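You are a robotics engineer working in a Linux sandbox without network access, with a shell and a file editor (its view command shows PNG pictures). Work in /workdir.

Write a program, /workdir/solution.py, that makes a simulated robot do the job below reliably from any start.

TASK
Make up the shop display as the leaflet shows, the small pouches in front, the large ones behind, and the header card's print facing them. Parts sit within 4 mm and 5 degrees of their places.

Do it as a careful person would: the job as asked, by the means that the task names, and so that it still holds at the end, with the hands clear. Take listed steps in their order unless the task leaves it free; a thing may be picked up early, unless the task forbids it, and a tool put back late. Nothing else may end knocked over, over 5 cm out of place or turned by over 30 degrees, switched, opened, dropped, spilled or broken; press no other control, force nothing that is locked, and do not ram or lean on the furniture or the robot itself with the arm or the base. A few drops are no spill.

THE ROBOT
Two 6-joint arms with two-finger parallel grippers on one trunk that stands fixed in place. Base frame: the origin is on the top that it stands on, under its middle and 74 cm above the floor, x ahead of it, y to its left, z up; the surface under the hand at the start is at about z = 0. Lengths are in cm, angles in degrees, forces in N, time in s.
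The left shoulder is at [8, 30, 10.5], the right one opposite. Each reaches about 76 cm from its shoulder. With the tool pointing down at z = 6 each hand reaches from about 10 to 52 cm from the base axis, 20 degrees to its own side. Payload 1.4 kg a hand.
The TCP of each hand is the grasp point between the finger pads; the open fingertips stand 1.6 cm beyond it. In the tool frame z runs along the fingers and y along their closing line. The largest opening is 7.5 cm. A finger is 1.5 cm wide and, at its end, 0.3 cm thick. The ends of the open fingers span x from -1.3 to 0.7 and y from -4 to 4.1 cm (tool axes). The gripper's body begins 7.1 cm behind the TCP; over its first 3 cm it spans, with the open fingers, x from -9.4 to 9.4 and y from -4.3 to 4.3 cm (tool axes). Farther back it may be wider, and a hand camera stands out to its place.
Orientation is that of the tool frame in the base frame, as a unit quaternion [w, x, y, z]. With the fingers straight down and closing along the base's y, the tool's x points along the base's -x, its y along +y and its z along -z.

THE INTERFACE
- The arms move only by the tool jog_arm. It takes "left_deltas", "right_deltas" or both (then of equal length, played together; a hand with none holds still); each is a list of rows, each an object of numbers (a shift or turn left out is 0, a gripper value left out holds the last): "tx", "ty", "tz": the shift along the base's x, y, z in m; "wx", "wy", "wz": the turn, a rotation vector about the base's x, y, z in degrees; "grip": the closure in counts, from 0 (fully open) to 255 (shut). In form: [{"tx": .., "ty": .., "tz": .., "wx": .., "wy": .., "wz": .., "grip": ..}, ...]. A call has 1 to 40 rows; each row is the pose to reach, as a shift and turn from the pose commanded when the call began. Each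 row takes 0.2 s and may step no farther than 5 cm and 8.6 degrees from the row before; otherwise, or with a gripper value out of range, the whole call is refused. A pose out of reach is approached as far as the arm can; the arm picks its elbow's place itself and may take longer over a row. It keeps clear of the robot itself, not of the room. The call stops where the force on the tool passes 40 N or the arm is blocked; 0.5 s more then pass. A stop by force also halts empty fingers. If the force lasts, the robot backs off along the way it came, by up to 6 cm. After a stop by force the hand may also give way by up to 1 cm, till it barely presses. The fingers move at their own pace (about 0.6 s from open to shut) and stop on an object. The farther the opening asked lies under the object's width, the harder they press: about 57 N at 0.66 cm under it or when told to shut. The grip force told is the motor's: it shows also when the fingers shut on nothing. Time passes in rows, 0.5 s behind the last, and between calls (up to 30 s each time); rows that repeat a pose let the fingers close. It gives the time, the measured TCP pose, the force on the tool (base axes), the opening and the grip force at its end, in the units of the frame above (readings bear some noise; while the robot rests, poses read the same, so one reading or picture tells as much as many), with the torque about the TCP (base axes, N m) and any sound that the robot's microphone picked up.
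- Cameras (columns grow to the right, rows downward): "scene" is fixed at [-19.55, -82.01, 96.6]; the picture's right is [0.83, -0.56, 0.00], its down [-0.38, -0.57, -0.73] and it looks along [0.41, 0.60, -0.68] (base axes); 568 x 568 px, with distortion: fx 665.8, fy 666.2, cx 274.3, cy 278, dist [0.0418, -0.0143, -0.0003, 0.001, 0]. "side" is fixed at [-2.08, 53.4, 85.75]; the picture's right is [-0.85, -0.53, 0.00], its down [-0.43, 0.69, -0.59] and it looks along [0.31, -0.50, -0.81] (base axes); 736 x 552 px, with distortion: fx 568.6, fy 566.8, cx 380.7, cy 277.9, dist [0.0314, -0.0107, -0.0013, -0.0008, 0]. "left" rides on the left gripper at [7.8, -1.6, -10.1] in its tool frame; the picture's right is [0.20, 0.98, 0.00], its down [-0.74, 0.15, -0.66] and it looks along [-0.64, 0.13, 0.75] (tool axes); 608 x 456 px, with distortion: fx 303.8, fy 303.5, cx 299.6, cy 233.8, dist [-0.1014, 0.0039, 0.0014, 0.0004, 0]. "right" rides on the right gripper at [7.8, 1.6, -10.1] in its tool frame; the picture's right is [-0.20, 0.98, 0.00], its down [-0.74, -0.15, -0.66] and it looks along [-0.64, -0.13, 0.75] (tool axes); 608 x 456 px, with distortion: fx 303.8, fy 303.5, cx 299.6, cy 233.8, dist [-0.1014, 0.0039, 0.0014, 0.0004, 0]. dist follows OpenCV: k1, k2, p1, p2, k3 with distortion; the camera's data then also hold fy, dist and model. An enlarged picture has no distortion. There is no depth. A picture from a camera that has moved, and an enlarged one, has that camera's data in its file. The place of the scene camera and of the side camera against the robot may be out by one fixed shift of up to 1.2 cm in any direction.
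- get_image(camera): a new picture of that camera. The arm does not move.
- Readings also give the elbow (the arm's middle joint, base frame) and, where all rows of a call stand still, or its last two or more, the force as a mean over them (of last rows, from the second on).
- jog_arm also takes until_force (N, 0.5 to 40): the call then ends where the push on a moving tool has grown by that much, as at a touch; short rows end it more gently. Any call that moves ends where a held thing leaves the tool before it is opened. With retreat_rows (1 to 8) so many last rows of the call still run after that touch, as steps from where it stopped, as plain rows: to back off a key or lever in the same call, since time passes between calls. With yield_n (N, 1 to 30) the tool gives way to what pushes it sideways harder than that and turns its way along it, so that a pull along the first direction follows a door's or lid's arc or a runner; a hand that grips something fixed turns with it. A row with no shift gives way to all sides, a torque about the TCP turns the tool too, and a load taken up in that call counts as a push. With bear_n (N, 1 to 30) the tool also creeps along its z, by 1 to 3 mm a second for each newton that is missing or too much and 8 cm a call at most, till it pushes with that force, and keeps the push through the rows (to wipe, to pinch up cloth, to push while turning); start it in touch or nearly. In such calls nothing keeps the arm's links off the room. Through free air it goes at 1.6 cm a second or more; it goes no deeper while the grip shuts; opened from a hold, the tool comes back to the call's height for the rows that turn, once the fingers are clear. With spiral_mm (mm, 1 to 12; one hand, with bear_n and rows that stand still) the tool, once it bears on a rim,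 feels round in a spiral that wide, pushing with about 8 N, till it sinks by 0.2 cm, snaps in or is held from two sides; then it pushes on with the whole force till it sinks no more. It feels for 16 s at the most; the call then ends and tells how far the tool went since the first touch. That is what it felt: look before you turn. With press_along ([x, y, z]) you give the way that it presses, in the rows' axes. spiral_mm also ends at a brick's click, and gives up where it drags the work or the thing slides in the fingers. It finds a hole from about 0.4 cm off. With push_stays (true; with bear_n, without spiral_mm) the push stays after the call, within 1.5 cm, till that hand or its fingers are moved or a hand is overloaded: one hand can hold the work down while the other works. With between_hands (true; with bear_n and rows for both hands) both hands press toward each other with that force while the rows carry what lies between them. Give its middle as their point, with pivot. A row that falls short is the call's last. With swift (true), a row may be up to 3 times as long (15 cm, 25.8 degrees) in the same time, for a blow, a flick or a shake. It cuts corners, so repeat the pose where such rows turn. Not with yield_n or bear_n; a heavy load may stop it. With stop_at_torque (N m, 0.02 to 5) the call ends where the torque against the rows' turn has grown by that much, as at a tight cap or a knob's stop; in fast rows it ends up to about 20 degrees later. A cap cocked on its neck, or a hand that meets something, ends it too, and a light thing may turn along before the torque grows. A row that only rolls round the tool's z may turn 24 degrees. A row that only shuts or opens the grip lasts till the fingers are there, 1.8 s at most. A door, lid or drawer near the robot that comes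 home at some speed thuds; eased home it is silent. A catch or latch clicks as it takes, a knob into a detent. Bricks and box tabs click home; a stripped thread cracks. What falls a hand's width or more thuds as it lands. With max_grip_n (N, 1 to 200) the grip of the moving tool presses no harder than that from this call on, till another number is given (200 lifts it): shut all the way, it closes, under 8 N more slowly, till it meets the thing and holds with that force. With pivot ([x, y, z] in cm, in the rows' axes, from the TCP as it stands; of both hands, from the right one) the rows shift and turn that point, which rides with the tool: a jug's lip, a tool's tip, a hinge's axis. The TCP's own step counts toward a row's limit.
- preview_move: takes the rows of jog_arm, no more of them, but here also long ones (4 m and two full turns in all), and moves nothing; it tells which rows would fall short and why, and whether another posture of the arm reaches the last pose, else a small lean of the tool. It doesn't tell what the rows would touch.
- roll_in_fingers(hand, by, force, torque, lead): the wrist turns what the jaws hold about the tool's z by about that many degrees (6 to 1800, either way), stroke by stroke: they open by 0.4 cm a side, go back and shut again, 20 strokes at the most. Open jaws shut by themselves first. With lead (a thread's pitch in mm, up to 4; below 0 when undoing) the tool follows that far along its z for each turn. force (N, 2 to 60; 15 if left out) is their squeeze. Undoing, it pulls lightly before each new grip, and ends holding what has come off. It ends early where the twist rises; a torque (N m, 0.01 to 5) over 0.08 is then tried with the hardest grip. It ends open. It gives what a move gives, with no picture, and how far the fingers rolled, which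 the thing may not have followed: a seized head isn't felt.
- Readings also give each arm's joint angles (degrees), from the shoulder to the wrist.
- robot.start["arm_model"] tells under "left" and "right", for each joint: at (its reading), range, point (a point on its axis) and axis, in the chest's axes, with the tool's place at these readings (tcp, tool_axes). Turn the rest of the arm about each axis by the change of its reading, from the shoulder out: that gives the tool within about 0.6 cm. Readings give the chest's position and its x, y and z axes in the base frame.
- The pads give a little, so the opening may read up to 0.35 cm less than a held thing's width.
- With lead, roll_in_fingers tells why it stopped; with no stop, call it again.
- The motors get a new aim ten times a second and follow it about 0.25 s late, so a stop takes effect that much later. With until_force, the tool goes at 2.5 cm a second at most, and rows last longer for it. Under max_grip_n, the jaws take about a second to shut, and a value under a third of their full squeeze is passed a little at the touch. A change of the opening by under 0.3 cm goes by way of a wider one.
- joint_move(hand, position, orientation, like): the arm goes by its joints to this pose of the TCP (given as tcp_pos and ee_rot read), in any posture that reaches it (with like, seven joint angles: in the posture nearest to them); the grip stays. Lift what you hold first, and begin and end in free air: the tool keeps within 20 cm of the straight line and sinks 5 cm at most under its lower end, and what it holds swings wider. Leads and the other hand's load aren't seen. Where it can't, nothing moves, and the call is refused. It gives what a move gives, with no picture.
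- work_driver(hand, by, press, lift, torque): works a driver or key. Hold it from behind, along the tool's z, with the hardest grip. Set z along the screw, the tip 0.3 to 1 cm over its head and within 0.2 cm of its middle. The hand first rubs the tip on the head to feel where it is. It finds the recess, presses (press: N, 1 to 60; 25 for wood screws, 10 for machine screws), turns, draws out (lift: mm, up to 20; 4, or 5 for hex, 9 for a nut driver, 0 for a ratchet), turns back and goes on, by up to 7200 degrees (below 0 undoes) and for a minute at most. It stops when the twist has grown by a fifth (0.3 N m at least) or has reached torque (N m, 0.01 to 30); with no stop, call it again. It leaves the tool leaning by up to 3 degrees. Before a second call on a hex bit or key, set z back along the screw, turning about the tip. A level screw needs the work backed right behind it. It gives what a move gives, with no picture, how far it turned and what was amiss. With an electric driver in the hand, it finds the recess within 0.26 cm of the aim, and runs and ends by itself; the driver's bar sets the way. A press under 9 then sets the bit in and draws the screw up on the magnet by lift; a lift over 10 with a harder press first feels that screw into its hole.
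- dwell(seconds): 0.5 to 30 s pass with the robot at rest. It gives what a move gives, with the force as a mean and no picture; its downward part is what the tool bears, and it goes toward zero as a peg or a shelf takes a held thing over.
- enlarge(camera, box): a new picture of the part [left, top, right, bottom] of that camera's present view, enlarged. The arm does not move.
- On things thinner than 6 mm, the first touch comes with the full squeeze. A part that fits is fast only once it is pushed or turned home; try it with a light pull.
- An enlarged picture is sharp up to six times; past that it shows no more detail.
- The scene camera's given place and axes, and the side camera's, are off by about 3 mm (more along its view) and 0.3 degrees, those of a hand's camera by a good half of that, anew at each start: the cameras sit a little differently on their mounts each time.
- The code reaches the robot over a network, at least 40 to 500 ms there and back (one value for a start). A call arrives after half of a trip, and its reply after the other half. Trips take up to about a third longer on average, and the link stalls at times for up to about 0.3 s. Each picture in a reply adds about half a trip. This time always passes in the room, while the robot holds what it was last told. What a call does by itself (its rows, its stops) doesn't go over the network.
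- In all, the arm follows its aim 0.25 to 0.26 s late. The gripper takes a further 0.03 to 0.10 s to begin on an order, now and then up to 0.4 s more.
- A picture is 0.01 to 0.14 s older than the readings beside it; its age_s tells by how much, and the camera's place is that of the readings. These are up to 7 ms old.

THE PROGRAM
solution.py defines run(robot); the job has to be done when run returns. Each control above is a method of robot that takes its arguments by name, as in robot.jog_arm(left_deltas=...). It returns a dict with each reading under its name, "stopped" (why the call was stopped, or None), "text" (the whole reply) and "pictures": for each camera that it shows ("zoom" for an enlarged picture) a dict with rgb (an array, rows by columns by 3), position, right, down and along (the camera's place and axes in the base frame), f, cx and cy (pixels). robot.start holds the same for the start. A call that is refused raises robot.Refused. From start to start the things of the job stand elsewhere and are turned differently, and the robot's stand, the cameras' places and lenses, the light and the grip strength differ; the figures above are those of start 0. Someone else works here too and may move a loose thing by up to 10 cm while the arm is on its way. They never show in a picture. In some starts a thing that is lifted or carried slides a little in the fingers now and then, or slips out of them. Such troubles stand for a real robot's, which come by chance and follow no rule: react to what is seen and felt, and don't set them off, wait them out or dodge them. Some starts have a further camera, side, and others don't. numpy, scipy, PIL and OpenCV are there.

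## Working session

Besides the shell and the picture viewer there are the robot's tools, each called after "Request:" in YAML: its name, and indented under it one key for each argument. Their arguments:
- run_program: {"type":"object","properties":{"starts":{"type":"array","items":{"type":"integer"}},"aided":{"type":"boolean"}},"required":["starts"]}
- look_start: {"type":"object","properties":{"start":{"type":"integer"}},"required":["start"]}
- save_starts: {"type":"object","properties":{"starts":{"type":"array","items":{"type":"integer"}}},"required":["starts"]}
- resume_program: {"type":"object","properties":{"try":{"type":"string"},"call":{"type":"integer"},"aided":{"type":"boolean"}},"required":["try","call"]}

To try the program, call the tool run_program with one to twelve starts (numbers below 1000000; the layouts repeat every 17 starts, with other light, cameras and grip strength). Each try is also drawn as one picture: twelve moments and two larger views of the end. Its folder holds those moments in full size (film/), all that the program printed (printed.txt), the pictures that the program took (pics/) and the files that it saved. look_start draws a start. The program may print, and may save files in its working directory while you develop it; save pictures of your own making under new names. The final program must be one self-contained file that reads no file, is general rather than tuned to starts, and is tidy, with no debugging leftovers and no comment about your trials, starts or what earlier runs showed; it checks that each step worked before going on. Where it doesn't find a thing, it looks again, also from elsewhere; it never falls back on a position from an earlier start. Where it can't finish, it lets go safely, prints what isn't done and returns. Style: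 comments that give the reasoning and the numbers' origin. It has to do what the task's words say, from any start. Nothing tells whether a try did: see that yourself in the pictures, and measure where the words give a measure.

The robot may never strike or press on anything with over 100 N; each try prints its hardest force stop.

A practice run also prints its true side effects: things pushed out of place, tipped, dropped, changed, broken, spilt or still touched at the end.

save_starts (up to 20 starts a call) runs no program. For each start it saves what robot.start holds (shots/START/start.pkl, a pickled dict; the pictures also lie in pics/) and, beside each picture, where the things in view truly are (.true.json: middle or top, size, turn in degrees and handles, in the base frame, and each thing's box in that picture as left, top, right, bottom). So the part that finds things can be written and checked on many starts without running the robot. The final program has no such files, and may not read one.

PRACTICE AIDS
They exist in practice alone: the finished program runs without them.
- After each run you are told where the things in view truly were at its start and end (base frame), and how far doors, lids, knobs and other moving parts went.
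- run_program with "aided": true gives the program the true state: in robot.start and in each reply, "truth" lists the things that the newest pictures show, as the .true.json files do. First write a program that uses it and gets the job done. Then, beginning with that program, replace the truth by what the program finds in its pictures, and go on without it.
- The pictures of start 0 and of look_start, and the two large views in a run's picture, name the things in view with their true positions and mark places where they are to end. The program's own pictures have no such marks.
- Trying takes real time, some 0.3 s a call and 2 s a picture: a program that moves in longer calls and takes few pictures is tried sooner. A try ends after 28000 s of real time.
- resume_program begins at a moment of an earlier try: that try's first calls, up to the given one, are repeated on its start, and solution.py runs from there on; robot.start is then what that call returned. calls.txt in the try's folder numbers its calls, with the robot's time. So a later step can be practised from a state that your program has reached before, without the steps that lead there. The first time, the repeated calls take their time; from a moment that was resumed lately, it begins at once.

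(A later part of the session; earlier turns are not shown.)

```bash
cd /workdir && cat src/c_vision.py src/d_find.py
```

```text
# ------------------------------------------------------------- fitting models to pictures

TONE_WEIGHT = np.array([1.0, 2.0, 2.0])


def tones(rgb):
    """Log brightness, warmth and greenness; the 30 keeps dark grain from reading as colour."""
    total = rgb.sum(-1) + 30
    red, green, blue = rgb[..., 0], rgb[..., 1], rgb[..., 2]
    return np.stack([np.log(total), (red - blue) / total, (green - (red + blue) / 2) / total], -1)


def picture_pose(picture):
    u, _, vt = np.linalg.svd(np.array([picture["right"], picture["down"], picture["along"]], float).T)
    return pose(u @ vt, picture["position"])


class View:
    """A picture, its camera's pose T, and the pixels that the robot itself covers."""

    def __init__(self, picture, T=None):
        self.rgb = picture["rgb"]
        self.height, self.width = self.rgb.shape[:2]
        self.focal = np.array([picture["f"], picture.get("fy", picture["f"])], float)
        self.centre = np.array([picture["cx"], picture["cy"]], float)
        self.dist = np.array(picture.get("dist", np.zeros(5)), float)
        self.T = picture_pose(picture) if T is None else T
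        self.smooth = cv2.GaussianBlur(self.rgb.astype(np.float32), (0, 0), 0.7)
        self.covered = np.zeros((self.height, self.width), np.uint8)

    @property
    def eye(self):
        return self.T[:3, 3]

    def project(self, points):
        """Pixels and depths."""
        Q = (points - self.eye) @ self.T[:3, :3]
        x, y = Q[..., 0] / np.maximum(Q[..., 2], 0.5), Q[..., 1] / np.maximum(Q[..., 2], 0.5)
        k1, k2, p1, p2, _ = self.dist
        r2 = np.minimum(x * x + y * y, 2.5)
        gain = 1 + k1 * r2 + k2 * r2 * r2
        bent = np.stack([x * gain + 2 * p1 * x * y + p2 * (r2 + 2 * x * x),
                         y * gain + 2 * p2 * x * y + p1 * (r2 + 2 * y * y)], -1)
        return bent * self.focal + self.centre, Q[..., 2]

    def rays(self, pixels):
        xy = cv2.undistortPoints(((pixels - self.centre) / self.focal).reshape(-1, 1, 2), np.eye(3), self.dist)
        return unit(np.c_[xy[:, 0], np.ones(len(xy))] @ self.T[:3, :3].T)

    def lookup(self, image, pixels):
        column = np.clip(np.rint(pixels[..., 0]), 0, self.width - 1).astype(int)
        return image[np.clip(np.rint(pixels[..., 1]), 0, self.height - 1).astype(int), column]

    def shows(self, points, border=4):
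        """The points' pixels, and whether they are in the picture and not covered."""
        pixels, depth = self.project(points)
        inside = (pixels > border).all(-1) & (pixels < np.array([self.width, self.height]) - 1 - border).all(-1)
        return pixels, inside & (depth > 2) & (self.lookup(self.covered, pixels) == 0)

    def cover_spheres(self, centres, radii):
        around = np.linspace(0, 2 * np.pi, 12, endpoint=False)[:, None]
        for centre, radius in zip(centres, radii):
            sight = unit(centre - self.eye)
            a = unit(np.cross(sight, self.T[:3, 1]))
            self.cover_hull(centre + radius * (np.cos(around) * a + np.sin(around) * np.cross(sight, a)))

    def cover_hull(self, points):
        pixels, depth = self.project(points)
        if depth.min() > 1:
            cv2.fillConvexPoly(self.covered, cv2.convexHull(np.rint(pixels).astype(np.int32)), 1)

    def cover_gripper(self, tool, opening, pad=0.2):
        """The camera's own fingers and body, as convex pieces with a margin for the mount."""
        # Finger sections: z, x from, x to, thickness.
        sections = [(1.6, -0.65, 0.65, 0.27), (-1.3, -3.0, 0.7, 0.65), (-6.8, -8.5, 0.7, 2.7), (-8.5, -10, 0.7, 2.7)]
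        for side, pair in itertools.product((-1, 1), zip(sections, sections[1:])):
            self.cover_hull(apply(tool, [(x, side * (opening / 2 + y), z + pad) for z, a, b, thick in pair
                                         for x in (a - pad, b + pad) for y in (-pad, thick + pad)]))
        self.cover_hull(apply(tool, list(itertools.product((-6, 1), (-4.6, 4.6), (-6.2, -10.5)))))


class Edges:
    """Points along the visible edges of some things, each with the direction across it in the
    picture and the change of tone that is expected in that direction."""

    def __init__(self, view, targets, others=(), gap=5):
        lines = np.concatenate([apply(T, solid.lines(apply(inv(T), view.eye))) for solid, T in targets])
        along = lines[:, 1] - lines[:, 0]
        ends = view.project(lines)[0]
        length = np.minimum(norm(ends[:, 1] - ends[:, 0]), norm(along) * view.focal[0] / 6)
        count = np.minimum(length / gap + (np.arange(len(lines)) * 0.618) % 1, 300).astype(int)
        line = np.repeat(np.arange(len(lines)), count)
        share = (np.arange(len(line)) - np.repeat(np.cumsum(count) - count, count) + 0.5) / count[line]
        points = lines[line, 0] + along[line] * share[:, None]
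        keep = np.unique(np.rint(points / 0.03).astype(int) @ (1, 1 << 16, 1 << 32), return_index=True)[1]
        keep = keep[view.shows(points[keep])[1]]
        points, along = points[keep], unit(along[line[keep]])

        # An edge shows where the rays just to either side of it meet different surfaces.
        reach, sight = norm(points - view.eye), unit(points - view.eye)
        across = unit(np.cross(sight, along))
        (near_a, mat_a, normal_a), (near_b, mat_b, normal_b) = (
            cast([*targets, *others], view.eye, unit(points + side * 0.012 * across - view.eye)) for side in (-1, 1))
        change = LOOK[mat_b] - LOOK[mat_a]
        # Faces that look up are lighter; wood is lighter or darker than the table by the light.
        change[:, 0] += 0.45 * (normal_b[:, 2] - normal_a[:, 2]) - 0.2 * (norm(normal_b) - norm(normal_a))
        change[(mat_a != mat_b) & (np.minimum(mat_a, mat_b) <= WOOD)
               & ~np.isin(np.maximum(mat_a, mat_b), (WHITE, NAVY, PAPER)), 0] = 0
        change *= TONE_WEIGHT
        with np.errstate(invalid="ignore"):
            # A hollow corner only darkens softly, so it can't be placed.
            hollow = ((np.abs(near_a - near_b) < 0.35) & (mat_a == mat_b)
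                      & (((normal_b - normal_a) * across).sum(1) < 0))
        keep = ((np.abs(np.minimum(near_a, near_b) - reach) < 0.35) & ~hollow & (norm(change) > 0.15)
                & (mat_a != UNKNOWN) & (mat_b != UNKNOWN))
        self.view, self.points, self.change = view, points[keep], unit(change[keep])
        self.pixels = view.project(self.points)[0]
        self.along = unit(view.project(self.points + 0.02 * along[keep])[0] - self.pixels)
        sideways = view.project(self.points + 0.02 * across[keep])[0] - self.pixels
        self.across = unit(sideways - (sideways * self.along).sum(1)[:, None] * self.along)

    def __len__(self):
        return len(self.points)

    def move(self, M):
        self.points = apply(M, self.points)
        self.pixels = self.view.project(self.points)[0]

    def jacobian(self, centre):
        """Pixels across each edge for a unit of each part of a twist about centre."""
        return np.stack([((self.view.project(apply(twist(x, centre), self.points))[0] - self.pixels)
                          * self.across).sum(1) * 1e3 for x in 1e-3 * np.eye(6)], 1)

    def profiles(self, reach, rows=slice(None)):
        """Offsets across the edges in half pixels, and at each the change of tone in the expected
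        direction and the plain contrast."""
        offsets, rgb = np.arange(-reach - 1, reach + 1.01, 0.5), 0
        for aside in (-1.5, 0, 1.5):
            at = ((self.pixels[rows] + aside * self.along[rows])[:, None]
                  + self.across[rows, None] * offsets[:, None]).astype(np.float32)
            rgb = rgb + cv2.remap(self.view.smooth, at, None, cv2.INTER_LINEAR, borderMode=cv2.BORDER_REPLICATE) / 3
        tone = tones(rgb) * TONE_WEIGHT
        strength = ((tone[:, 4:] - tone[:, :-4]) * self.change[rows, None]).sum(2)
        strength *= self.view.lookup(self.view.covered, at[:, 2:-2]) == 0
        return offsets[2:-2], strength.astype(np.float32), norm(rgb[:, 3:-1] - rgb[:, 1:-3])

    def match(self, reach):
        """Offset of the best fitting edge in the picture within reach, and whether there is one."""
        offsets, strength, contrast = self.profiles(reach)
        peak = (strength >= cv2.dilate(strength, np.ones((1, 5)))) & (strength > 0.035)
        peak[:, [0, 1, -2, -1]] = False
        score = peak * np.minimum(strength, 0.2) * np.exp(-0.5 * (offsets / (0.6 * reach)) ** 2)
        row, k = np.arange(len(self)), np.clip(score.argmax(1), 3, len(offsets) - 4)
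        k += contrast[row[:, None], k[:, None] + np.arange(-2, 3)].argmax(1) - 2
        a, b, c = (contrast[row, k + i] for i in (-1, 0, 1))
        return offsets[k] + 0.5 * np.clip((a - c) / np.minimum(2 * (a - 2 * b + c), -1e-6), -0.5, 0.5), score.max(1) > 0


def rough_twist(edge_sets, centre, covariance):
    """Search the prior for the twist that lays the most edge points on edges of the pictures:
    random tries, then ever finer ones round the best."""
    root = np.linalg.cholesky(covariance)
    rows = slice(None, None, 1 + sum(map(len, edge_sets)) // 350)
    J = np.concatenate([edges.jacobian(centre)[rows] @ root for edges in edge_sets]).astype(np.float32)
    scatter = np.percentile(norm(J), 70)
    reach = int(np.clip(3 * scatter, 6, 120))
    strength = np.concatenate([edges.profiles(reach, rows)[1] for edges in edge_sets])
    peak = (strength > 0.042) & (strength >= cv2.dilate(strength, np.ones((1, 5))))
    index, width = np.arange(peak.shape[1]), peak.shape[1]
    before = index - np.maximum.accumulate(np.where(peak, index, -999), 1)
    after = np.minimum.accumulate(np.where(peak, index, 999)[:, ::-1], 1)[:, ::-1] - index
    to_peak = np.minimum(before, after) / 2
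    tries, step, tolerance = np.vstack([np.zeros(6), RNG.normal(size=(4000, 6))]), 0.5, max(scatter / 4, 1.2)
    while True:
        table = np.exp(-0.5 * (to_peak / tolerance) ** 2)
        table -= table.mean(1, keepdims=True)
        table[:, [0, -1]] = 0
        column = np.clip(2 * (tries.astype(np.float32) @ J.T + reach) + 0.5, 0, width - 1).astype(int)
        score = table.ravel()[column + np.arange(len(J)) * width].mean(1) - 0.002 * (tries ** 2).sum(1)
        best = tries[np.argsort(-score)[:60]]
        if tolerance <= 1.2 and step < 0.1:
            return root @ best[0]
        tolerance, step = max(tolerance * 0.75, 1.2), step * 0.72
        shape = np.linalg.cholesky(np.linalg.inv(2 * J.T @ J / len(J) / tolerance ** 2 + np.eye(6) / max(step, 0.15) ** 2))
        tries = np.vstack([best, np.repeat(best, 25, 0) + RNG.normal(size=(1500, 6)) @ shape.T])


class Fit:
    """The rigid move M of the targets that lays their edges on those in the views, given a prior
    covariance about centre. count edge points agree to a pixel; share is their part of all."""

    def __init__(self, views, targets, others, centre, covariance, search=True):
        def sample(x):
            sets = [Edges(view, moved(twist(x, centre), targets), others) for view in views]
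            return [edges for edges in sets if len(edges) > 3]

        self.M, self.centre, self.information = np.eye(4), centre, np.zeros((6, 6))
        self.covariance, self.count, self.share, self.expected = covariance, 0, 0.0, 0
        x, prior = np.zeros(6), np.linalg.inv(covariance)
        edge_sets = sample(x)
        if search and edge_sets:
            x = rough_twist(edge_sets, centre, covariance)
            edge_sets = sample(x)
        for reach in (6, 5, 4, 3, 3):
            if reach == 4:
                edge_sets = sample(x)
            if not edge_sets:
                return
            offsets, found = (np.concatenate(part) for part in zip(*[edges.match(reach) for edges in edge_sets]))
            J = np.concatenate([edges.jacobian(centre + x[:3]) for edges in edge_sets])
            dx = np.zeros(6)
            for _ in range(6):
                # Neighbouring points err alike, so each counts as if it were good to 3 pixels.
                weight = found / (1 + ((offsets - J @ dx) / (0.25 * reach)) ** 2) ** 2 / 9
                information = J.T @ (J * weight[:, None])
                dx = np.linalg.solve(information + prior, J.T @ (weight * offsets) - prior @ x)
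            for edges in edge_sets:
                edges.move(twist(dx, centre + x[:3]))
            x = np.r_[x[:3] + dx[:3], rotvec(rot(dx[3:]) @ rot(x[3:]))]
        self.x, self.M, self.information = x, twist(x, centre), information
        self.covariance = np.linalg.inv(information + prior)
        self.expected, self.count = len(found), int((found & (np.abs(offsets - J @ dx) < 1)).sum())
        self.share = self.count / self.expected
# --------------------------------------------------------- searching the whole table top

def likelihoods():
    """Log chance of each colour class in a picture (columns) for each true material (rows)."""
    table = np.full((BARE + 1, UNKNOWN + 1), 0.015)
    for material, chances in {
            TABLE: {TABLE: 0.7, WHITE: 0.17, WOOD: 0.04}, BARE: {TABLE: 0.85, WHITE: 0.02, WOOD: 0.04},
            WOOD: {WOOD: 0.8, TABLE: 0.06, WHITE: 0.03}, WHITE: {WHITE: 0.4, TABLE: 0.5, WOOD: 0.06},
            PAPER: {WHITE: 0.7, TABLE: 0.15, WOOD: 0.06}, NAVY: {NAVY: 0.5, BLUE: 0.3, TABLE: 0.08, WHITE: 0.06},
            **{c: {c: 0.85, TABLE: 0.04, WHITE: 0.02, WOOD: 0.02} for c in COLOURS}}.items():
        table[material, list(chances)] = list(chances.values())
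    table[BLUE, NAVY], table[:, UNKNOWN] = 0.1, 1
    return np.log(table).astype(np.float32)


LIKELIHOOD = likelihoods()
TABLE_TOP = np.array([(x, y, 0.0) for x in range(4, 62, 2) for y in range(-50, 62, 2)])


def colour_classes(view):
    """Each pixel's material by its hue, after the grey table has given the white balance."""
    pixels, shown = view.shows(TABLE_TOP)
    samples = view.lookup(view.smooth, pixels[shown]) if shown.sum() > 40 else view.smooth[::8, ::8].reshape(-1, 3)
    saturation = 1 - samples.min(1) / (samples.max(1) + 1)
    samples = samples[saturation <= max(min(np.percentile(saturation, 60), 0.22), np.percentile(saturation, 10))]
    grey = np.median(samples[samples.sum(1) >= np.percentile(samples.sum(1), 20)], 0)
    hue, saturation, value = cv2.split(cv2.cvtColor(view.smooth / grey.astype(np.float32), cv2.COLOR_RGB2HSV))
    hue = (hue + 30) % 360 - 30
    seen = np.where(value > 1.2, WHITE, TABLE).astype(np.uint8)
    for material, low, high, least in ((WOOD, 20, 48, 0.26), (ORANGE, 7, 23, 0.55), (RED, -15, 7, 0.45),
                                       (GREEN, 70, 130, 0.4), (NAVY, 210, 250, 0.27), (BLUE, 215, 250, 0.62)):
        seen[(hue > low) & (hue <= high) & (saturation > least) & (value > 0.12)] = material
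    seen[view.covered > 0] = UNKNOWN
    seen[[0, -1]] = seen[:, [0, -1]] = UNKNOWN
    return seen


def skin_of(things, step):
    rows = [(solid.skin(step), T) for solid, T in things]
    return np.vstack([np.c_[apply(T, skin[:, :3]), skin[:, 3:6] @ T[:3, :3].T, skin[:, 6]] for skin, T in rows])


def grid(x, y, step):
    return np.array([(a, b, 0.0) for a in np.arange(x[0], x[1] + 1e-6, step) for b in np.arange(y[0], y[1] + 1e-6, step)])


def around(p, half, step):
    return grid((p[0] - half, p[0] + half), (p[1] - half, p[1] + half), step)


class Survey:
    """Tells how much better the pictures' colours are explained with a thing at some place than
    without it: the gain in log chance, summed over its visible surface in square cm."""

    CELL = 3

    def __init__(self, views):
        self.views, self.seen = views, [colour_classes(view) for view in views]
        self.rays = [view.rays((np.mgrid[:view.height // self.CELL + 1, :view.width // self.CELL + 1]
                                .reshape(2, -1).T[:, ::-1] + 0.5) * self.CELL - 0.5) for view in views]

    def layer(self, things):
        """Distance and material of the things on a coarse raster of each picture."""
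        return [cast(things, view.eye, rays)[:2] for view, rays in zip(self.views, self.rays)]

    @staticmethod
    def merge(layers):
        merged = []
        for stack in zip(*layers):
            distance, material = (np.array(part) for part in zip(*stack))
            merged.append((distance.min(0), np.take_along_axis(material, distance.argmin(0)[None], 0)[0]))
        return merged

    def probe(self, skin, places):
        """For a skin shifted to each of the places: what every picture shows at its points."""
        probes = []
        for view, seen in zip(self.views, self.seen):
            points = (places[:, None] + skin[:, :3]).astype(np.float32)
            to_eye = view.eye.astype(np.float32) - points
            distance = np.sqrt(np.einsum("ijk,ijk->ij", to_eye, to_eye))
            area = np.einsum("ijk,jk->ij", to_eye, skin[:, 3:6].astype(np.float32)) / distance
            place, point = np.nonzero(area > 0)
            pixels, depth = view.project(points[place, point])
            column, row = np.clip(pixels + 0.5, 0, (view.width - 1, view.height - 1)).astype(np.int32).T
            shown = (depth > 3) & (seen[row, column] != UNKNOWN)
            place, point, column, row = place[shown], point[shown], column[shown], row[shown]
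            probes.append((place.astype(np.int32), point.astype(np.int16), seen[row, column],
                           row // self.CELL * (view.width // self.CELL + 1) + column // self.CELL,
                           distance[place, point], area[place, point]))
        return probes, len(places)

    def gains(self, probe, materials, backdrop):
        probes, count = probe
        total, materials = np.zeros(count), materials.astype(int)
        for (place, point, seen, cell, distance, area), (far, behind) in zip(probes, backdrop):
            gain = LIKELIHOOD[materials[point], seen] - LIKELIHOOD[behind[cell], seen]
            total += np.bincount(place, gain * area * (distance < far[cell] + 0.3), count)
        return total

    def best_poses(self, skin, places, turns, backdrop, count, step):
        """The best few distinct (gain, pose) among the places and turns, each refined."""
        def scores(T, spots):
            turned = np.c_[apply(T, skin[:, :3]), skin[:, 3:6] @ T[:3, :3].T]
            return self.gains(self.probe(turned, spots), skin[:, 6], backdrop)

        table, found = np.array([scores(T, places) for T in turns]), []
        for _ in range(count):
            k, i = np.unravel_index(table.argmax(), table.shape)
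            alike = [norm(rotvec(T @ inv(turns[k]))) < 25 * DEG for T in turns]
            table[np.ix_(alike, norm(places - places[i]) < 2.6 * step)] = -np.inf
            T, place = turns[k], places[i]
            for scale in (1, 0.4):
                spots = around(place, step * scale, step * scale / 2)
                options = [turn(2, angle * scale * DEG) @ T for angle in (-6, -3, 0, 3, 6)]
                local = np.array([scores(option, spots) for option in options])
                k, i = np.unravel_index(local.argmax(), local.shape)
                T, place = options[k], spots[i]
            found.append((local.max(), shift(*place) @ T))
        return sorted(found, key=lambda entry: -entry[0])


def yaws(low, high, step):
    return turn(2, np.arange(low, high, step) * DEG)


def flatten(T):
    return planar(T[0, 3], T[1, 3], heading(T))


def best_fitting(views, poses, things, others, covariance):
    """Of several rough poses of the things, the one whose edges fit best, with the count and
    share of fitting edge points. Each picture is fitted alone, as each camera errs its own way."""
    results = []
    for T in poses:
        fits = [Fit([view], moved(T, things), others, T[:3, 3], covariance) for view in views]
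        best = max(fits, key=lambda fit: 2 * fit.count - fit.expected)
        # With the camera's error, the thing seems above or below the table: follow the line of sight.
        seen, eye = best.M @ T, views[fits.index(best)].eye
        seen[:3, 3] -= (seen[:3, 3] - eye) * seen[2, 3] / (seen[2, 3] - eye[2])
        results.append((sum(max(2.5 * fit.count - fit.expected, 0) for fit in fits), flatten(seen), best))
    return max(results, key=lambda result: result[0])[1:]


def find_tray(survey, backdrop, places, others, covariance):
    """The tray's outline doesn't tell front from back; the edges of the header's slot do."""
    rough = survey.best_poses(skin_of([(TRAY, np.eye(4))], 3), places, yaws(0, 180, 12), backdrop, 3, 2)
    poses = [T @ turn(2, flip) for gain, T in rough if gain >= 0.6 * rough[0][0] for flip in (0, np.pi)]
    return best_fitting(survey.views, poses or [rough[0][1]], [(TRAY, np.eye(4))], others, covariance)


def find_rack(survey, backdrop, places, cards, others, covariance):
    things = [(RACK, np.eye(4))] + cards
    rough = survey.best_poses(skin_of(things, 4), places, yaws(0, 360, 12), backdrop, 3, 2)
    return best_fitting(survey.views, [T for _, T in rough], things, others, covariance)


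def find_leaflet(survey, backdrop, places):
    """The wall is as white as the board, so bare table is asked for along its foot and sides."""
    lean = turn(1, LEAFLET_LEAN)
    rows = [[*apply(lean, (0, y, z)), *apply(lean, (-9, 0, 0)), PAPER]
            for y in np.arange(-19.5, 20, 3) for z in np.arange(1.5, 30, 3)]
    rows += [[x, y, 0, 0, 0, 9, BARE] for x in (-1, -3) for y in np.arange(-22.5, 23, 3)]
    rows += [[*apply(lean, (0, y, z)), *apply(lean, (-9, 0, 0)), BARE] for y in (-22, 22) for z in (1, 3, 5, 7)]
    return survey.best_poses(np.array(rows), places, yaws(-24, 25, 12), backdrop, 1, 2)[0]


def find_pouches(survey, backdrop, places, solids):
    """Gain and place of each standing pouch. They hide one another, so each in turn is put at its
    best place among the others, and pouches of one colour are tried in each other's places."""
    skins = [solid.skin(1.3) for solid in solids]
    probes = {}
    for solid, skin in zip(solids, skins):
        if solid.high[2] not in probes:
            probes[solid.high[2]] = survey.probe(skin, places)
    spot, layers, gain = {}, {}, {}

    def best(i, leave_out, near=None):
        rest = [j for j in spot if j not in leave_out]
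        behind = survey.merge([backdrop] + [layers[j] for j in rest])

        def pick(spots, probe):
            gains = survey.gains(probe, skins[i][:, 6], behind)
            for j in rest:
                gains[norm(spots - spot[j]) < 2 * POUCH_RADIUS - 0.6] = -np.inf
            return gains.max(), spots[gains.argmax()]

        if near is None:
            near = pick(places, probes[solids[i].high[2]])[1]
        spots = around(near, 1.8, 0.3)
        return pick(spots, survey.probe(skins[i], spots))

    def put(i, found):
        gain[i], spot[i] = found
        layers[i] = survey.layer([(solids[i], shift(*spot[i]))])

    order = sorted(range(len(solids)), key=lambda i: -solids[i].high[2])
    for _ in range(4):
        before = dict(spot)
        for i in order:
            put(i, best(i, [i]))
        for i, j in itertools.combinations(order, 2):
            if solids[i].materials[0] == solids[j].materials[0]:
                kept, swapped = ([best(i, [i, j], spot[a]), best(j, [i, j], spot[b])] for a, b in ((i, j), (j, i)))
                if swapped[0][0] + swapped[1][0] > kept[0][0] + kept[1][0]:
                    put(i, swapped[0])
                    put(j, swapped[1])
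        if before and all(norm(before[i] - spot[i]) < 0.7 for i in order):
            break
    return [(gain[i], spot[i]) for i in range(len(solids))]
```

```bash
cd /workdir && cat src/e_plan.py exp/cal.py dev/bot0.py dev/lib.py
```

```text
# ------------------------------------------------------------------------ keeping clear

def chain(link, a, b, radius, count):
    return [(link, *p, radius) for p in np.linspace(a, b, count)]


# The arm as spheres (link, x, y, z, radius), sized from pictures of it; link 6 is the tool.
ARM_SPHERES = np.array(
    chain(1, (0, 0, 8), (0, 0, 22), 3.8, 5)
    + chain(2, (0, -2, 0), (0, 2, 0), 3.8, 2) + chain(2, (5, -2, 6), (5, 2, 6), 3.5, 2)
    + chain(2, (9, 0, 6), (24.5, 0, 6), 3.6, 5)
    + chain(3, (4, 0, 4), (7.4, 0, 0), 3.2, 2)
    + [(3, 7.4 + 1.6 * np.cos(a), 1.6 * np.sin(a), z, 1.6) for a in np.arange(6) * np.pi / 3 for z in (5.5, 8.2)]
    + chain(6, (-4.4, 0, -11.5), (-4.4, 0, -16.6), 3.1, 3)
    + [(6, x, y, z, 1.1) for x in np.linspace(-8.5, -0.4, 6) for y in (-3.2, 3.2) for z in (-7.9, -9.3)]
    + [(6, x, y, -8.6, 1.4) for x in (-8.3, -0.6) for y in (-1.1, 1.1)])
# One finger, measured from its pad's face: wedge-shaped, straight on the camera's side.
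FINGER_SPHERES = np.array(
    [(0, 0.1, 1.25, 0.35), (0.3, 0.2, 0.3, 0.35), (-0.9, 0.2, 0.3, 0.35), (0.2, 0.25, -1.0, 0.45),
     (-2.0, 0.25, -1.0, 0.45), (0.1, 0.5, -2.5, 0.65), (-3.2, 0.5, -2.5, 0.65), (-1.5, 0.5, -2.5, 0.65),
     (-0.1, 0.8, -4.2, 0.9), (-4.6, 0.8, -4.2, 0.9), (-2.3, 0.8, -4.2, 0.9),
     (-0.5, 1.3, -6.2, 1.3), (-3.2, 1.3, -6.2, 1.3), (-6.0, 1.3, -6.2, 1.3), (-8.7, 1.3, -6.9, 1.3)])
FULL_OPENING = 7.5


def spheres_of(hand, opening=FULL_OPENING, load=()):
    """All spheres of an arm; load holds (x, y, z, radius) rows in the tool frame."""
    side = -1 if hand == "left" else 1
    camera = chain(6, (0.5, 0.6 * side, -11.5), (6, 1.4 * side, -11.3), 0.9, 4) + [(6, 8.5, 1.8 * side, -11.2, 1.9)]
    fingers = [(6, x, s * (y + opening / 2), z, r) for x, y, z, r in FINGER_SPHERES for s in (-1, 1)]
    return np.vstack([ARM_SPHERES, camera, fingers] + [(6, *row) for row in load])


def place_spheres(hand, q, spheres):
    frames = links(hand, q)[..., spheres[:, 0].astype(int), :3, :]
    return (frames[..., :3] @ spheres[:, 1:4, None])[..., 0] + frames[..., 3]


class Obstacles:
    """The table, boxes (pose, low corner, high corner) and rods (end, end, radius)."""

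    def __init__(self, boxes, rods):
        frames = np.array([inv(T @ shift(*np.add(low, high) / 2)) for T, low, high in boxes])
        self.axes, self.origin = frames[:, :3, :3].reshape(-1, 3).T, frames[:, :3, 3].ravel()
        self.half = np.array([np.subtract(high, low) / 2 for _, low, high in boxes])
        self.start = np.array([rod[0] for rod in rods], float)
        along = np.array([rod[1] for rod in rods], float) - self.start
        self.length, self.along = norm(along), unit(along)
        self.radius = np.array([rod[2] for rod in rods])

    def distance(self, points):
        P = points.reshape(-1, 3)
        out = np.abs(P @ self.axes + self.origin).reshape(len(P), -1, 3) - self.half
        boxes = norm(np.maximum(out, 0)) + np.minimum(out.max(2), 0)
        t = P @ self.along.T - (self.start * self.along).sum(1)
        u = np.clip(t, 0, self.length)
        square = (P * P).sum(1)[:, None] - 2 * P @ self.start.T + (self.start ** 2).sum(1) - 2 * t * u + u * u
        rods = np.sqrt(np.maximum(square, 0)) - self.radius
        return np.minimum(P[:, 2], np.minimum(boxes.min(1), rods.min(1))).reshape(points.shape[:-1])


class Planner:
    """Ways through joint space that keep one arm, with its load, clear of the obstacles."""

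    def __init__(self, hand, spheres, obstacles):
        self.hand, self.spheres, self.obstacles = hand, spheres, obstacles
        self.outer = spheres[:, 0] >= 3

    def gaps(self, q):
        """Each sphere's distance from the obstacles and, from the wrist on, from its own arm."""
        P = place_spheres(self.hand, q, self.spheres)
        gaps = self.obstacles.distance(P)
        frames = links(self.hand, q)
        for a, b, radius in ((ARM_BASE[self.hand] * (1, 1, 0), ARM_BASE[self.hand], 4.5),
                             (frames[..., 1, None, :3, 3], frames[..., 2, None, :3, 3], 3.8)):
            u = np.clip(((P - a) * (b - a)).sum(-1) / ((b - a) ** 2).sum(-1), 0, 1)
            own = norm(P - a - u[..., None] * (b - a)) - radius
            gaps = np.where(self.outer, np.minimum(gaps, own), gaps)
        return gaps - self.spheres[:, 4]

    def clearance(self, q):
        return self.gaps(q).min(-1)

    def steps(self, a, b, cm=1.2):
        """Angles from a to b, so close that nothing on the arm moves more than about cm."""
        n = int(norm((b - a) * (55, 55, 42, 32, 28, 16)) / cm) + 2
        return np.linspace(a, b, n)

    def way(self, start, goal, margin):
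        """Corner angles from start to goal. The margin holds but for the ends, where a sphere
        that is nearer than that has to gain room as it moves away."""
        ends = [(place_spheres(self.hand, q, self.spheres), self.gaps(q)) for q in (start, goal)]

        def clear(q):
            P, need = place_spheres(self.hand, q, self.spheres), margin
            for there, gap in ends:
                need = np.minimum(need, gap - 0.15 + 0.15 * norm(P - there))
            wrist = links(self.hand, q)[:, 4, :2, 3] - ARM_BASE[self.hand][:2]
            ahead = wrist[:, 0] * np.cos(q[:, 0]) + wrist[:, 1] * np.sin(q[:, 0])
            return (self.gaps(q) >= need).all() and (ahead > 5).all() and (q[:, 2] > -70 * DEG).all()

        def free(a, b):
            q = self.steps(a, b)
            return clear(q[len(q) // 2::8]) and clear(q)

        if free(start, goal):
            return [start, goal]
        trees = [[[start]], [[goal]]]
        for attempt in range(1500):
            grown, other = trees[attempt % 2], trees[1 - attempt % 2]
            route = grown[RNG.integers(len(grown)) if attempt > 60 else 0]
            # Most ways round lead over things, so new corners lean toward a raised arm.
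            step = RNG.normal(size=6) * (0.3, 0.2, 0.2, 0.3, 0.3, 0.5) + (0, -0.25, 0, -0.1, 0, 0)
            q = np.clip(route[-1] + step * RNG.uniform(0.15, 1.3), LIMITS[:, 0] + 4 * DEG, LIMITS[:, 1] - 4 * DEG)
            if not free(route[-1], q):
                continue
            grown.append(route + [q])
            for rest in sorted(other, key=lambda r: norm(r[-1] - q))[:3]:
                if free(q, rest[-1]):
                    corners = (grown[-1] + rest[::-1])[::1 if attempt % 2 == 0 else -1]
                    short, i = [start], 0
                    while i < len(corners) - 1:
                        i = next(j for j in range(len(corners) - 1, i, -1)
                                 if j == i + 1 or free(corners[i], corners[j]))
                        short.append(corners[i])
                    return short
        raise Trouble(f"no clear way for the {self.hand} arm")
import sys,pickle
sys.path.insert(0,'/workdir/dev')
import bot0, vis
def run(robot):
    b=bot0.Bot(robot); tr=robot.start['truth']; tray=tr[0]
    lf={33.4:(52.8,7.6,1.3),28.6:(45.9,30.9,2.8),32.5:(47.2,7.2,1)}[tray['centre'][0]]
    L=planar(lf[0],lf[1],lf[2]*DEG)
    boxes=[(L@turn(1,30*DEG),(0,-21,0),(1,21,30.3)),(L,(0,-21,0),(21,21,.6))]
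    rods=[((0,0,0),(0,0,7),5.5),((0,0,5),(-22,0,60),2.5)]
    for t in tr[:7]:
        s=np.array(t['size'])/2+(0,.5,0); boxes.append((shift(*t['centre'])@turn(2,t['yaw']*DEG),-s,s))
    P=np.array([t['centre'] for t in tr[7:]])
    for p in P: rods.append((p*(1,1,0),p*(1,1,0)+(0,0,9),2.2))
    c=np.array(tr[-1]['centre']); boxes.append((shift(c[0]+8,c[1]+2,0),(-12,-16,0),(16,14,11)))
    for h in ARM_BASE:
        T0=b.cmd[h]; d=unit((T0[:3,3]-ARM_BASE[h])*(1,1,0)); Ts=[]; a=0
        for dz in np.arange(1.5,26-T0[2,3],1.5):
            while True:
                T=pose(rot(np.cross(d,UP)*a*DEG)@T0[:3,:3],T0[:3,3]+[0,0,dz]+d*min(dz/5,1))
                if room(inverse(h,T))>2*DEG: break
                a+=.5
            Ts.append(T)
        b.path(h,Ts)
    def planner(h):
        o='left' if h=='right' else 'right'; S=spheres_of(o); Q=place_spheres(o,inverse(o,b.cmd[o]),S)
        return Planner(h,spheres_of(h),Obstacles(boxes,rods+[(p,p,r) for p,r in zip(Q,S[:,4]) if r>1.25]+[(ARM_BASE[o]*(1,1,0),ARM_BASE[o],5)]))
    def go(h,q):
        w=planner(h).way(inverse(h,b.cmd[h]),q,2.5); Ts=[]
        for a,c in zip(w,w[1:]):
            n=1
            while True:
                F=forward(h,np.linspace(a,c,n+1))
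                dd=np.array([difference(x,y) for x,y in zip(F,F[1:])])
                if norm(dd[:,:3]).max()<4.5 and norm(dd[:,3:]).max()<8*DEG: break
                n+=1
            Ts+=list(F[1:])
        b.path(h,Ts)
    park={h:np.array([s*40,-35,35,20,0,0])*DEG for h,s in (('left',1),('right',-1))}
    for h in park: go(h,park[h])
    Tt=planar(*tray['centre'][:2],tray['yaw']*DEG); G=apply(Tt,[(x,y,4) for x in (-13,0,13) for y in (-10,0,10)])
    for h in park:
        cam=inv(bot0.rT(robot.start,h))@vis.View(robot.start['pictures'][h]).T; v=vis.View(robot.start['pictures'][h]); pl=planner(h); n=0
        while n<26:
            q=RNG.uniform(LIMITS[:,0]+8*DEG,LIMITS[:,1]-8*DEG,size=(4000,6)); q[:,4]*=.5; T=forward(h,q)
            for qq,TT in zip(q,T):
                if not (8<TT[2,3]<24 and TT[2,2]<-.6 and qq[2]>-60*DEG and abs(qq[0])<1.7): continue
                v.T=TT@cam; uv,z=v.project(G)
                if (v.inside(uv,5)&(uv[:,1]<330)&(z>5)).sum()<6 or z.mean()>30 or pl.clearance(qq)<3.5 or n>=26 or np.nan_to_num(norm(inverse(h,TT)-qq),nan=1)>.01: continue
                try: go(h,qq)
                except Trouble: continue
                r=b.call('get_image',camera=h); b.log[-1]['pic']=r['pictures'][h]; b.log[-1]['q']=bot0.rq(b.r,h); n+=1
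        go(h,park[h])
    b.log.append(dict(name='truth',truth=tr)); b.save()
from kin import *
class Bot:
    def __init__(s,robot):
        s.robot=robot; s.r=robot.start; s.log=[]; s.n=0
        s.cmd={h:rT(s.r,h) for h in BASE}
    def call(s,name,**k):
        r=getattr(s.robot,name)(**k); s.n+=1
        if 'left_tcp_pos' in r: s.r=r
        s.log.append(dict(n=s.n,name=name,args=k,cmd=dict(s.cmd),r={a:b for a,b in r.items() if a!='pictures'}))
        return r
    def sync(s,h):
        T=rT(s.r,h); s.cmd[h]=T
        return s.call('joint_move',hand=h,position=list(s.r[h+'_tcp_pos']),orientation=list(s.r[h+'_ee_rot']))
    def path(s,h,Ts,grip=None,**k):
        for i in range(0,len(Ts),40):
            rows=[row(s.cmd[h],T) for T in Ts[i:i+40]]
            if grip is not None:
                for x in rows: x['grip']=grip
            s.cmd[h]=Ts[i:i+40][-1]
            r=s.call('jog_arm',**{h+'_deltas':rows},**k)
            if r['stopped'] or 'reach' in r['text']: print('STOP',s.n,r['stopped'],[l for l in r['text'].split('\n') if 'reach' in l])
        return r
    def goq(s,h,q,**k):
        q0=ik(h,s.cmd[h]); n=1
        while True:
            Ts=[fk(h,q0+(q-q0)*i/n) for i in range(n+1)]
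            if all(np.linalg.norm(a[:3,3]-b[:3,3])<4 and np.linalg.norm(rotvec(a[:3,:3]@b[:3,:3].T))<8*D for a,b in zip(Ts,Ts[1:])): break
            n+=1
        return s.path(h,Ts[1:],**k)
    def go(s,h,T,**k):
        q=ik(h,T); assert margin(q)>1,(h,T,q)
        return s.goq(h,q,**k)
    def line(s,h,T,step=2,**k):
        T0=s.cmd[h]; w=rotvec(T[:3,:3]@T0[:3,:3].T); d=T[:3,3]-T0[:3,3]
        n=int(max(np.linalg.norm(d)/step,np.linalg.norm(w)/D/6))+1
        return s.path(h,[pose(rot(w*i/n)@T0[:3,:3],T0[:3,3]+d*i/n) for i in range(1,n+1)],**k)
    def save(s): pickle.dump(s.log,open('log.pkl','wb'))
import os
os.environ['OMP_NUM_THREADS']='1'; os.environ['OPENBLAS_NUM_THREADS']='1'
import glob,pickle,json,time,sys
sys.path.insert(0,'/workdir')
for f in sorted(glob.glob('/workdir/src/*.py')): exec(compile(open(f).read(),f,'exec'))
from w.mont import mont
np.set_printoptions(precision=3,suppress=True,linewidth=200)
def loadpic(f):
    p=json.load(open(f.replace('.png','.json'))); p['rgb']=cv2.imread(f)[...,::-1].copy(); return p
def rT(r,h): return pose(Rotation.from_quat(np.roll(r[h+'_ee_rot'],-1)).as_matrix(),r[h+'_tcp_pos'])
def draw(view,targets,others=(),k=1):
    im=view.rgb[...,::-1].copy(); im[view.covered>0]=im[view.covered>0]*.7+(70,0,0)
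    im=cv2.resize(im,None,fx=k,fy=k,interpolation=cv2.INTER_CUBIC); e=Edges(view,targets,others) if len(targets) else ()
    if len(e):
        r,ok=e.match(3)
        for p,a,b in zip(e.pixels,r,ok):
            cv2.circle(im,tuple(np.rint(((p+.5)*k-.5)*8).astype(int)),7,(0,255,0) if b and abs(a)<1 else (255,0,255),-1,cv2.LINE_AA,3)
    return im
def tpose(t): return planar(*t['centre'][:2],t['yaw']*DEG)
def true_things(tr):
    tray=tpose(tr[0]); rack=tpose(tr[3])@shift(0,1.8,0); col={v:k for k,v in COLOURS.items()}
    return tray,rack,[(make_pouch(t['size'][2],col[t['name'].split()[1]]),planar(*t['centre'][:2])) for t in tr[7:]]
```

```bash
cd /workdir && cat dev/f1.py dev/c1.py dev/c2.py dev/dry.py build.py exp/fine.py; ls shots/0 shots/0/pics; cat shots/0/pics/*scene.true.json | head -60
```

```text
exec(open('/workdir/dev/lib.py').read())
PAL=np.array([(90,90,90),(80,160,200),(230,230,230),(100,40,20),(255,60,0),(0,120,255),(0,0,220),(0,200,0),(0,0,0)],np.uint8)
def cover(v,r):
    for h in ARM_BASE:
        S=spheres_of(h); v.cover_spheres(place_spheres(h,inverse(h,rT(r,h)),S),S[:,4]+.8)
    for a,b,rad in MAST+[(ARM_BASE[h]*(1,1,0),ARM_BASE[h]+(1,0,6),4.5) for h in ARM_BASE]:
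        v.cover_spheres(np.linspace(a,b,20),[rad]*20)
mode=sys.argv[1]; ims=[]
for s in map(int,sys.argv[3:]):
    st=pickle.load(open(f'shots/{s}/start.pkl','rb')); tr=json.load(open(f'shots/{s}/pics/000_scene.true.json'))['things']; cams=sys.argv[2].split(',')
    if mode=='start': r=st; views=[View(st['pictures'][c]) for c in cams]
    else:
        r=[e['r'] for e in pickle.load(open(f'runs/009_start{s}/log.pkl','rb')) if 'r' in e and 'left_tcp_pos' in e['r']][-1]
        views=[View(loadpic(sorted(glob.glob(f'runs/009_start{s}/pics/*{c}.png'))[-1])) for c in cams]
    for v in views: cover(v,r)
    tray,rack,pouches=true_things(tr); t=time.time(); sv=Survey(views); cov=spread((1.2,1.2,1),(.5,.5,3))
    err=lambda A,B:(np.round([*(B-A)[:2,3],heading(inv(A)@B)/DEG],1))
    T,f=find_tray(sv,sv.layer([]),grid((14,52),(-20,40),2),[],cov); line=f'{s} tray {err(tray,T)} {f.count} {f.share:.2f} {time.time()-t:.0f}s'
    for v in views:
        g=Fit([v],[(TRAY,T)],[],T[:3,3],spread(1,.4))
        if g.share>.5: v.T=inv(g.M)@v.T
    sv=Survey(views); known=[(TRAY,T)]
    R,f=find_rack(sv,sv.layer(known),grid((12,68),(14,64),2),RACKED,known,cov); line+=f' rack {err(rack,R)} {f.count} {f.share:.2f} {time.time()-t:.0f}s'
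    known+=moved(R,[(RACK,np.eye(4))]+RACKED)
    g,L=find_leaflet(sv,sv.layer(known),grid((38,66),(-16,50),2)); line+=f' leaf {err(np.eye(4),L)} {g:.0f}'
    known.append((LEAFLET,L)); solids=[make_pouch(h,c) for h in POUCH_HEIGHTS for c in COLOURS]
    P=find_pouches(sv,sv.layer(known),grid((0,64),(-48,24),1.2),solids)
    print(line,f'{time.time()-t:.0f}s\n    ',[round(float(norm(p[:2]-q[1][:2,3]-(T-tray)[:2,3])),1) for (g,p),q in zip(P,pouches)],[int(g) for g,p in P])
    ims.append(draw(views[0],known+[(a,shift(*p)) for a,(g,p) in zip(solids,P)])); ims.append(PAL[sv.seen[0]])
mont(ims,6,'w/'+('a' if mode=='park' else 'b')+'.png',.58)
exec(open('/workdir/dev/lib.py').read())
out={}
for s in (0,4,8):
    log=pickle.load(open(f'runs/010_start{s}/log.pkl','rb')); tray,rack,pouches=true_things(log[-1]['truth']); ims=[]; t=time.time()
    st=pickle.load(open(f'shots/{s}/start.pkl','rb')); lf={0:(52.8,7.6,.02),4:(45.9,30.9,.05),8:(47.2,7.2,.02)}[s]
    oth=pouches+moved(rack,RACKED)+[(LEAFLET,planar(*lf))]
    for i,e in enumerate(log):
        if 'pic' not in e: continue
        h=e['args']['camera']; v=View(e['pic']); mount=inv(rT(st,h))@picture_pose(st['pictures'][h]); T=v.T@inv(mount); v.cover_gripper(T,7.5,.35)
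        for k in range(4):
            f=Fit([v],[(TRAY,tray)],oth,T[:3,3],spread(1.3,3) if k<2 else spread(.5,1.5),k<3); v.T=inv(f.M)@v.T
        true=v.T@inv(mount); c=true[:3,3]-T[:3,3]
        out.setdefault((s,h),[]).append(dict(q=e['q'],T=T,true=true,info=f.information,share=f.share,count=f.count,cmd=e['cmd'][h],home=inverse(h,rT(st,h))))
    print(time.time()-t)
for k,D in out.items(): print(k,np.round([d['share'] for d in D],2))
pickle.dump(out,open('w/cal.pkl','wb'))
exec(open('/workdir/dev/lib.py').read())
from scipy.optimize import least_squares
data=pickle.load(open('w/cal.pkl','rb'))
MASS=[(1,(0,0,13),1.3),(2,(12,0,5),1.0),(3,(6,0,3),.45),(6,(-4.4,0,-11),.9)]
def torque(h,q):
    F=links(h,q); tau=np.zeros(6)
    for l,p,m in MASS:
        P=apply(F[l],p)
        for j in range(min(l,5)+1): tau[j]+=np.cross(P-F[j,:3,3],[0,0,-9.81*m])@F[j,:3,JOINT_AXIS[j]]/100
    return tau
def model(h,d,x,use):
    q=d['q']; tau=d['tau']
    dq=x[:6]+x[6:12]*tau*use[0]+x[12:18]*np.sign(d['lag'])*use[1]+x[30:36]*np.tanh(tau/.03)*use[2]+x[36:42]*(q-d['q0'])*use[3]
    return twist(x[18:24],ARM_BASE[h])@forward(h,q+dq)@twist(x[24:30],np.zeros(3))
S=np.r_[[3*DEG]*6,[0,.3*DEG,.3*DEG,1*DEG,1*DEG,1*DEG],[.5*DEG]*6,1.5,1.5,1,1*DEG,1*DEG,.5*DEG,[.2]*3,[.2*DEG]*3,[.5*DEG]*6,[.02]*6]+1e-9
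for (s,h),D in data.items():
    D=[d for d in D if d['share']>.6]
    for d in D:
        d['q']=inverse(h,d['T']); d['tau']=torque(h,d['q']); d['lag']=inverse(h,d['cmd'])-d['q']
        d['W']=np.linalg.cholesky(np.linalg.inv(np.linalg.inv(d['info']+1e-6*np.eye(6))+spread(.03,.05))).T
    for d in D: d['q0']=np.mean([e['q'] for e in D],0)
    print(s,h,len(D))
    for use in ((0,0,0,0),(1,0,0,0),(1,1,0,0),(1,0,1,0),(1,0,0,1),(1,1,1,1)):
        f=lambda x:np.r_[np.concatenate([d['W']@difference(model(h,d,x*S,use),d['true']) for d in D]),x]
        r=least_squares(f,np.zeros(42),loss='soft_l1'); x=r.x*S
        R=np.array([difference(model(h,d,x,use),d['true']) for d in D])
        print(use,round(r.cost),np.median(norm(R[:,:3])).round(3),(np.median(norm(R[:,3:]))/DEG).round(2),end=' | ')
        if use==(1,1,1,1):
            print('\n off',x[:6]/DEG,'comp',x[6:12]/DEG,'\n lag',x[12:18]/DEG,'play',x[30:36]/DEG,'\n scale',x[36:42],'base',x[18:21],x[21:24]/DEG,'mount',x[24:27],x[27:30]/DEG)
    tau=np.array([d['tau'] for d in D]); lag=np.array([d['lag'] for d in D])/DEG
    d=dict(q=D[0]['home'],tau=torque(h,D[0]['home']),lag=np.zeros(6),q0=D[0]['home']); print(' home',difference(forward(h,d['q']),model(h,d,x,use))*[1,1,1,57,57,57])
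    R=np.array([d['W']@difference(model(h,d,x,use),d['true']) for d in D]); print(' chi',np.round(norm(R),1))
import pickle,sys,runpy,os
class Fake:
    def __init__(s,n): s.start=pickle.load(open(f'/workdir/shots/{n}/start.pkl','rb')); s.start['truth']=__import__('json').load(open(f'/workdir/shots/{n}/pics/000_scene.true.json'))['things']
    def __getattr__(s,name):
        def f(**k):
            r=dict(s.start); r['pictures']=dict(r['pictures'],zoom=r['pictures']['scene']); return r
        return f
os.chdir('/tmp'); runpy.run_path('/workdir/solution.py')['run'](Fake(sys.argv[1]))
import sys,glob
parts=[open(f).read().strip('\n') for f in sorted(glob.glob('/workdir/src/*.py'))]+[open(f).read() for f in sys.argv[2:]]
open(sys.argv[1],'w').write('\n\n\n'.join(parts)+'\n')
import sys,pickle
sys.path.insert(0,'/workdir/dev')
import bot0
def run(robot):
    b=bot0.Bot(robot); h='right'; out=[]
    T0=b.cmd[h]; d=unit((T0[:3,3]-ARM_BASE[h])*(1,1,0)); Ts=[]; a=0
    for dz in np.arange(1.5,26-T0[2,3],1.5):
        while True:
            T=pose(rot(np.cross(d,UP)*a*DEG)@T0[:3,:3],T0[:3,3]+[0,0,dz]+d*min(dz/5,1))
            if room(inverse(h,T))>2*DEG: break
            a+=.5
        Ts.append(T)
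    b.path(h,Ts)
    read=lambda: inverse(h,bot0.rT(b.r,h))
    def go(qs): b.path(h,[forward(h,q) for q in qs]); return read()
    q0=inverse(h,pointing((35,-38,20),-.3,15*DEG)); b.goq(h,q0); rec={}
    # slow ramps, to see the stick-slip
    X=[]
    for u in list(np.arange(0,1.6,.1))+list(np.arange(1.6,-1,-.1)):
        X.append((u,*((go([q0+u*DEG])-q0)/DEG)))
    rec['ramp']=np.array(X); X=[]
    for k in range(6): b.call('dwell',seconds=1); X.append((read()-q0)/DEG)
    rec['dwell']=np.array(X)
    for mode in ('A','B','D1','D2'):
        E=[]
        for trial in range(6):
            t=q0+np.random.default_rng(trial).normal(size=6)*2*DEG; c=inverse(h,b.cmd[h]); q=go(np.linspace(c,t,5)[1:]); c=t.copy(); e=[q-t]
            if mode[0]=='D':
                amp=np.linspace(.9,.1,12)*(-1)**np.arange(12); q=go([t+a*DEG for a in np.repeat(amp,int(mode[1]))]+[t]); e.append(q-t)
            while len(e)<6:
                err=t-q
                if mode=='A': c=c+err
                else: c=np.where(np.abs(err)>.06*DEG,np.where(np.sign(err)==np.sign(c-q),c+err,t+np.sign(err)*.25*DEG),c)
                q=go([c,c]); e.append(q-t)
            E.append(np.array(e)/DEG)
        rec[mode]=np.array(E)
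    pickle.dump(rec,open('rec.pkl','wb'))
shots/0:
pics
start.pkl

shots/0/pics:
000_left.json
000_left.png
000_left.true.json
000_right.json
000_right.png
000_right.true.json
000_scene.json
000_scene.png
000_scene.true.json
000_side.json
000_side.png
000_side.true.json
{"time_s": 0.0, "things": [{"name": "display tray", "centre": [33.4, 1.2, 2.2], "size": [26.8, 20.9, 4.4], "yaw": -5.0, "tilt": 0, "foot_top_z": [0.0, 4.4], "box": [178, 230, 317, 351]}, {"name": "short divider", "centre": [18.9, 31.1, 2.7], "size": [18.8, 0.3, 3.8], "yaw": -90.0, "tilt": 0, "foot_top_z": [0.8, 4.6], "box": [111, 205, 152, 263]}, {"name": "short divider", "centre": [22.5, 31.1, 2.7], "size": [18.8, 0.3, 3.8], "yaw": -90.0, "tilt": 0, "foot_top_z": [0.8, 4.6], "box": [125, 200, 167, 257]}, {"name": "short divider", "centre": [26.1, 31.1, 2.7], "size": [18.8, 0.3, 3.8], "yaw": -90.0, "tilt": 0, "foot_top_z": [0.8, 4.6], "box": [139, 195, 181, 251]}, {"name": "long divider", "centre": [29.7, 31.1, 2.7], "size": [25.4, 0.3, 3.8], "yaw": -90.0, "tilt": 0, "foot_top_z": [0.8, 4.6], "box": [146, 183, 203, 252]}, {"name": "long divider", "centre": [33.3, 31.2, 2.7], "size": [25.4, 0.3, 3.8], "yaw": -90.0, "tilt": 0, "foot_top_z": [0.8, 4.6], "box": [160, 178, 217, 247]}, {"name": "header card", "centre": [37.3, 31.2, 9.1], "size": [25.2, 0.3, 16.5], "yaw": -90.0, "tilt": 3, "foot_top_z": [0.8, 17.3], "box": [170, 126, 231, 240]}, {"name": "small blue pouch", "centre": [20.6, -36.2, 3.6], "size": [4.4, 4.4, 7.2], "yaw": -84.0, "tilt": 0, "foot_top_z": [0.0, 7.2], "box": [307, 424, 335, 466]}, {"name": "small orange pouch", "centre": [31.2, -25.9, 3.6], "size": [4.4, 4.4, 7.2], "yaw": -100.0, "tilt": 0, "foot_top_z": [0.0, 7.2], "box": [320, 355, 346, 394]}, {"name": "small red pouch", "centre": [14.1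, -15.2, 3.6], "size": [4.4, 4.4, 7.2], "yaw": -110.0, "tilt": 0, "foot_top_z": [0.0, 7.2], "box": [206, 359, 232, 398]}, {"name": "small green pouch", "centre": [21.1, -17.5, 3.6], "size": [4.4, 4.4, 7.2], "yaw": -93.0, "tilt": 0, "foot_top_z": [0.0, 7.2]}, {"name": "medium blue pouch", "centre": [31.4, -36.8, 4.5], "size": [4.4, 4.4, 9.0], "yaw": -81.0, "tilt": 0, "foot_top_z": [0.0, 9.0], "box": [359, 389, 390, 437]}, {"name": "medium orange pouch", "centre": [32.8, -18.9, 4.5], "size": [4.4, 4.4, 9.0], "yaw": -77.0, "tilt": 0, "foot_top_z": [0.0, 9.0], "box": [304, 322, 330, 365]}, {"name": "medium red pouch", "centre": [43.9, -36.1, 4.5], "size": [4.4, 4.4, 9.0], "yaw": -74.0, "tilt": 0, "foot_top_z": [0.0, 9.0], "box": [411, 354, 442, 400]}, {"name": "medium green pouch", "centre": [40.7, -18.0, 4.5], "size": [4.4, 4.4, 9.0], "yaw": -87.0, "tilt": 0, "foot_top_z": [0.0, 9.0], "box": [334, 301, 360, 344]}, {"name": "large blue pouch", "centre": [38.6, -25.5, 5.5], "size": [4.4, 4.4, 10.8], "yaw": -89.0, "tilt": 3, "foot_top_z": [0.0, 11.0], "box": [351, 322, 378, 375]}]}
```

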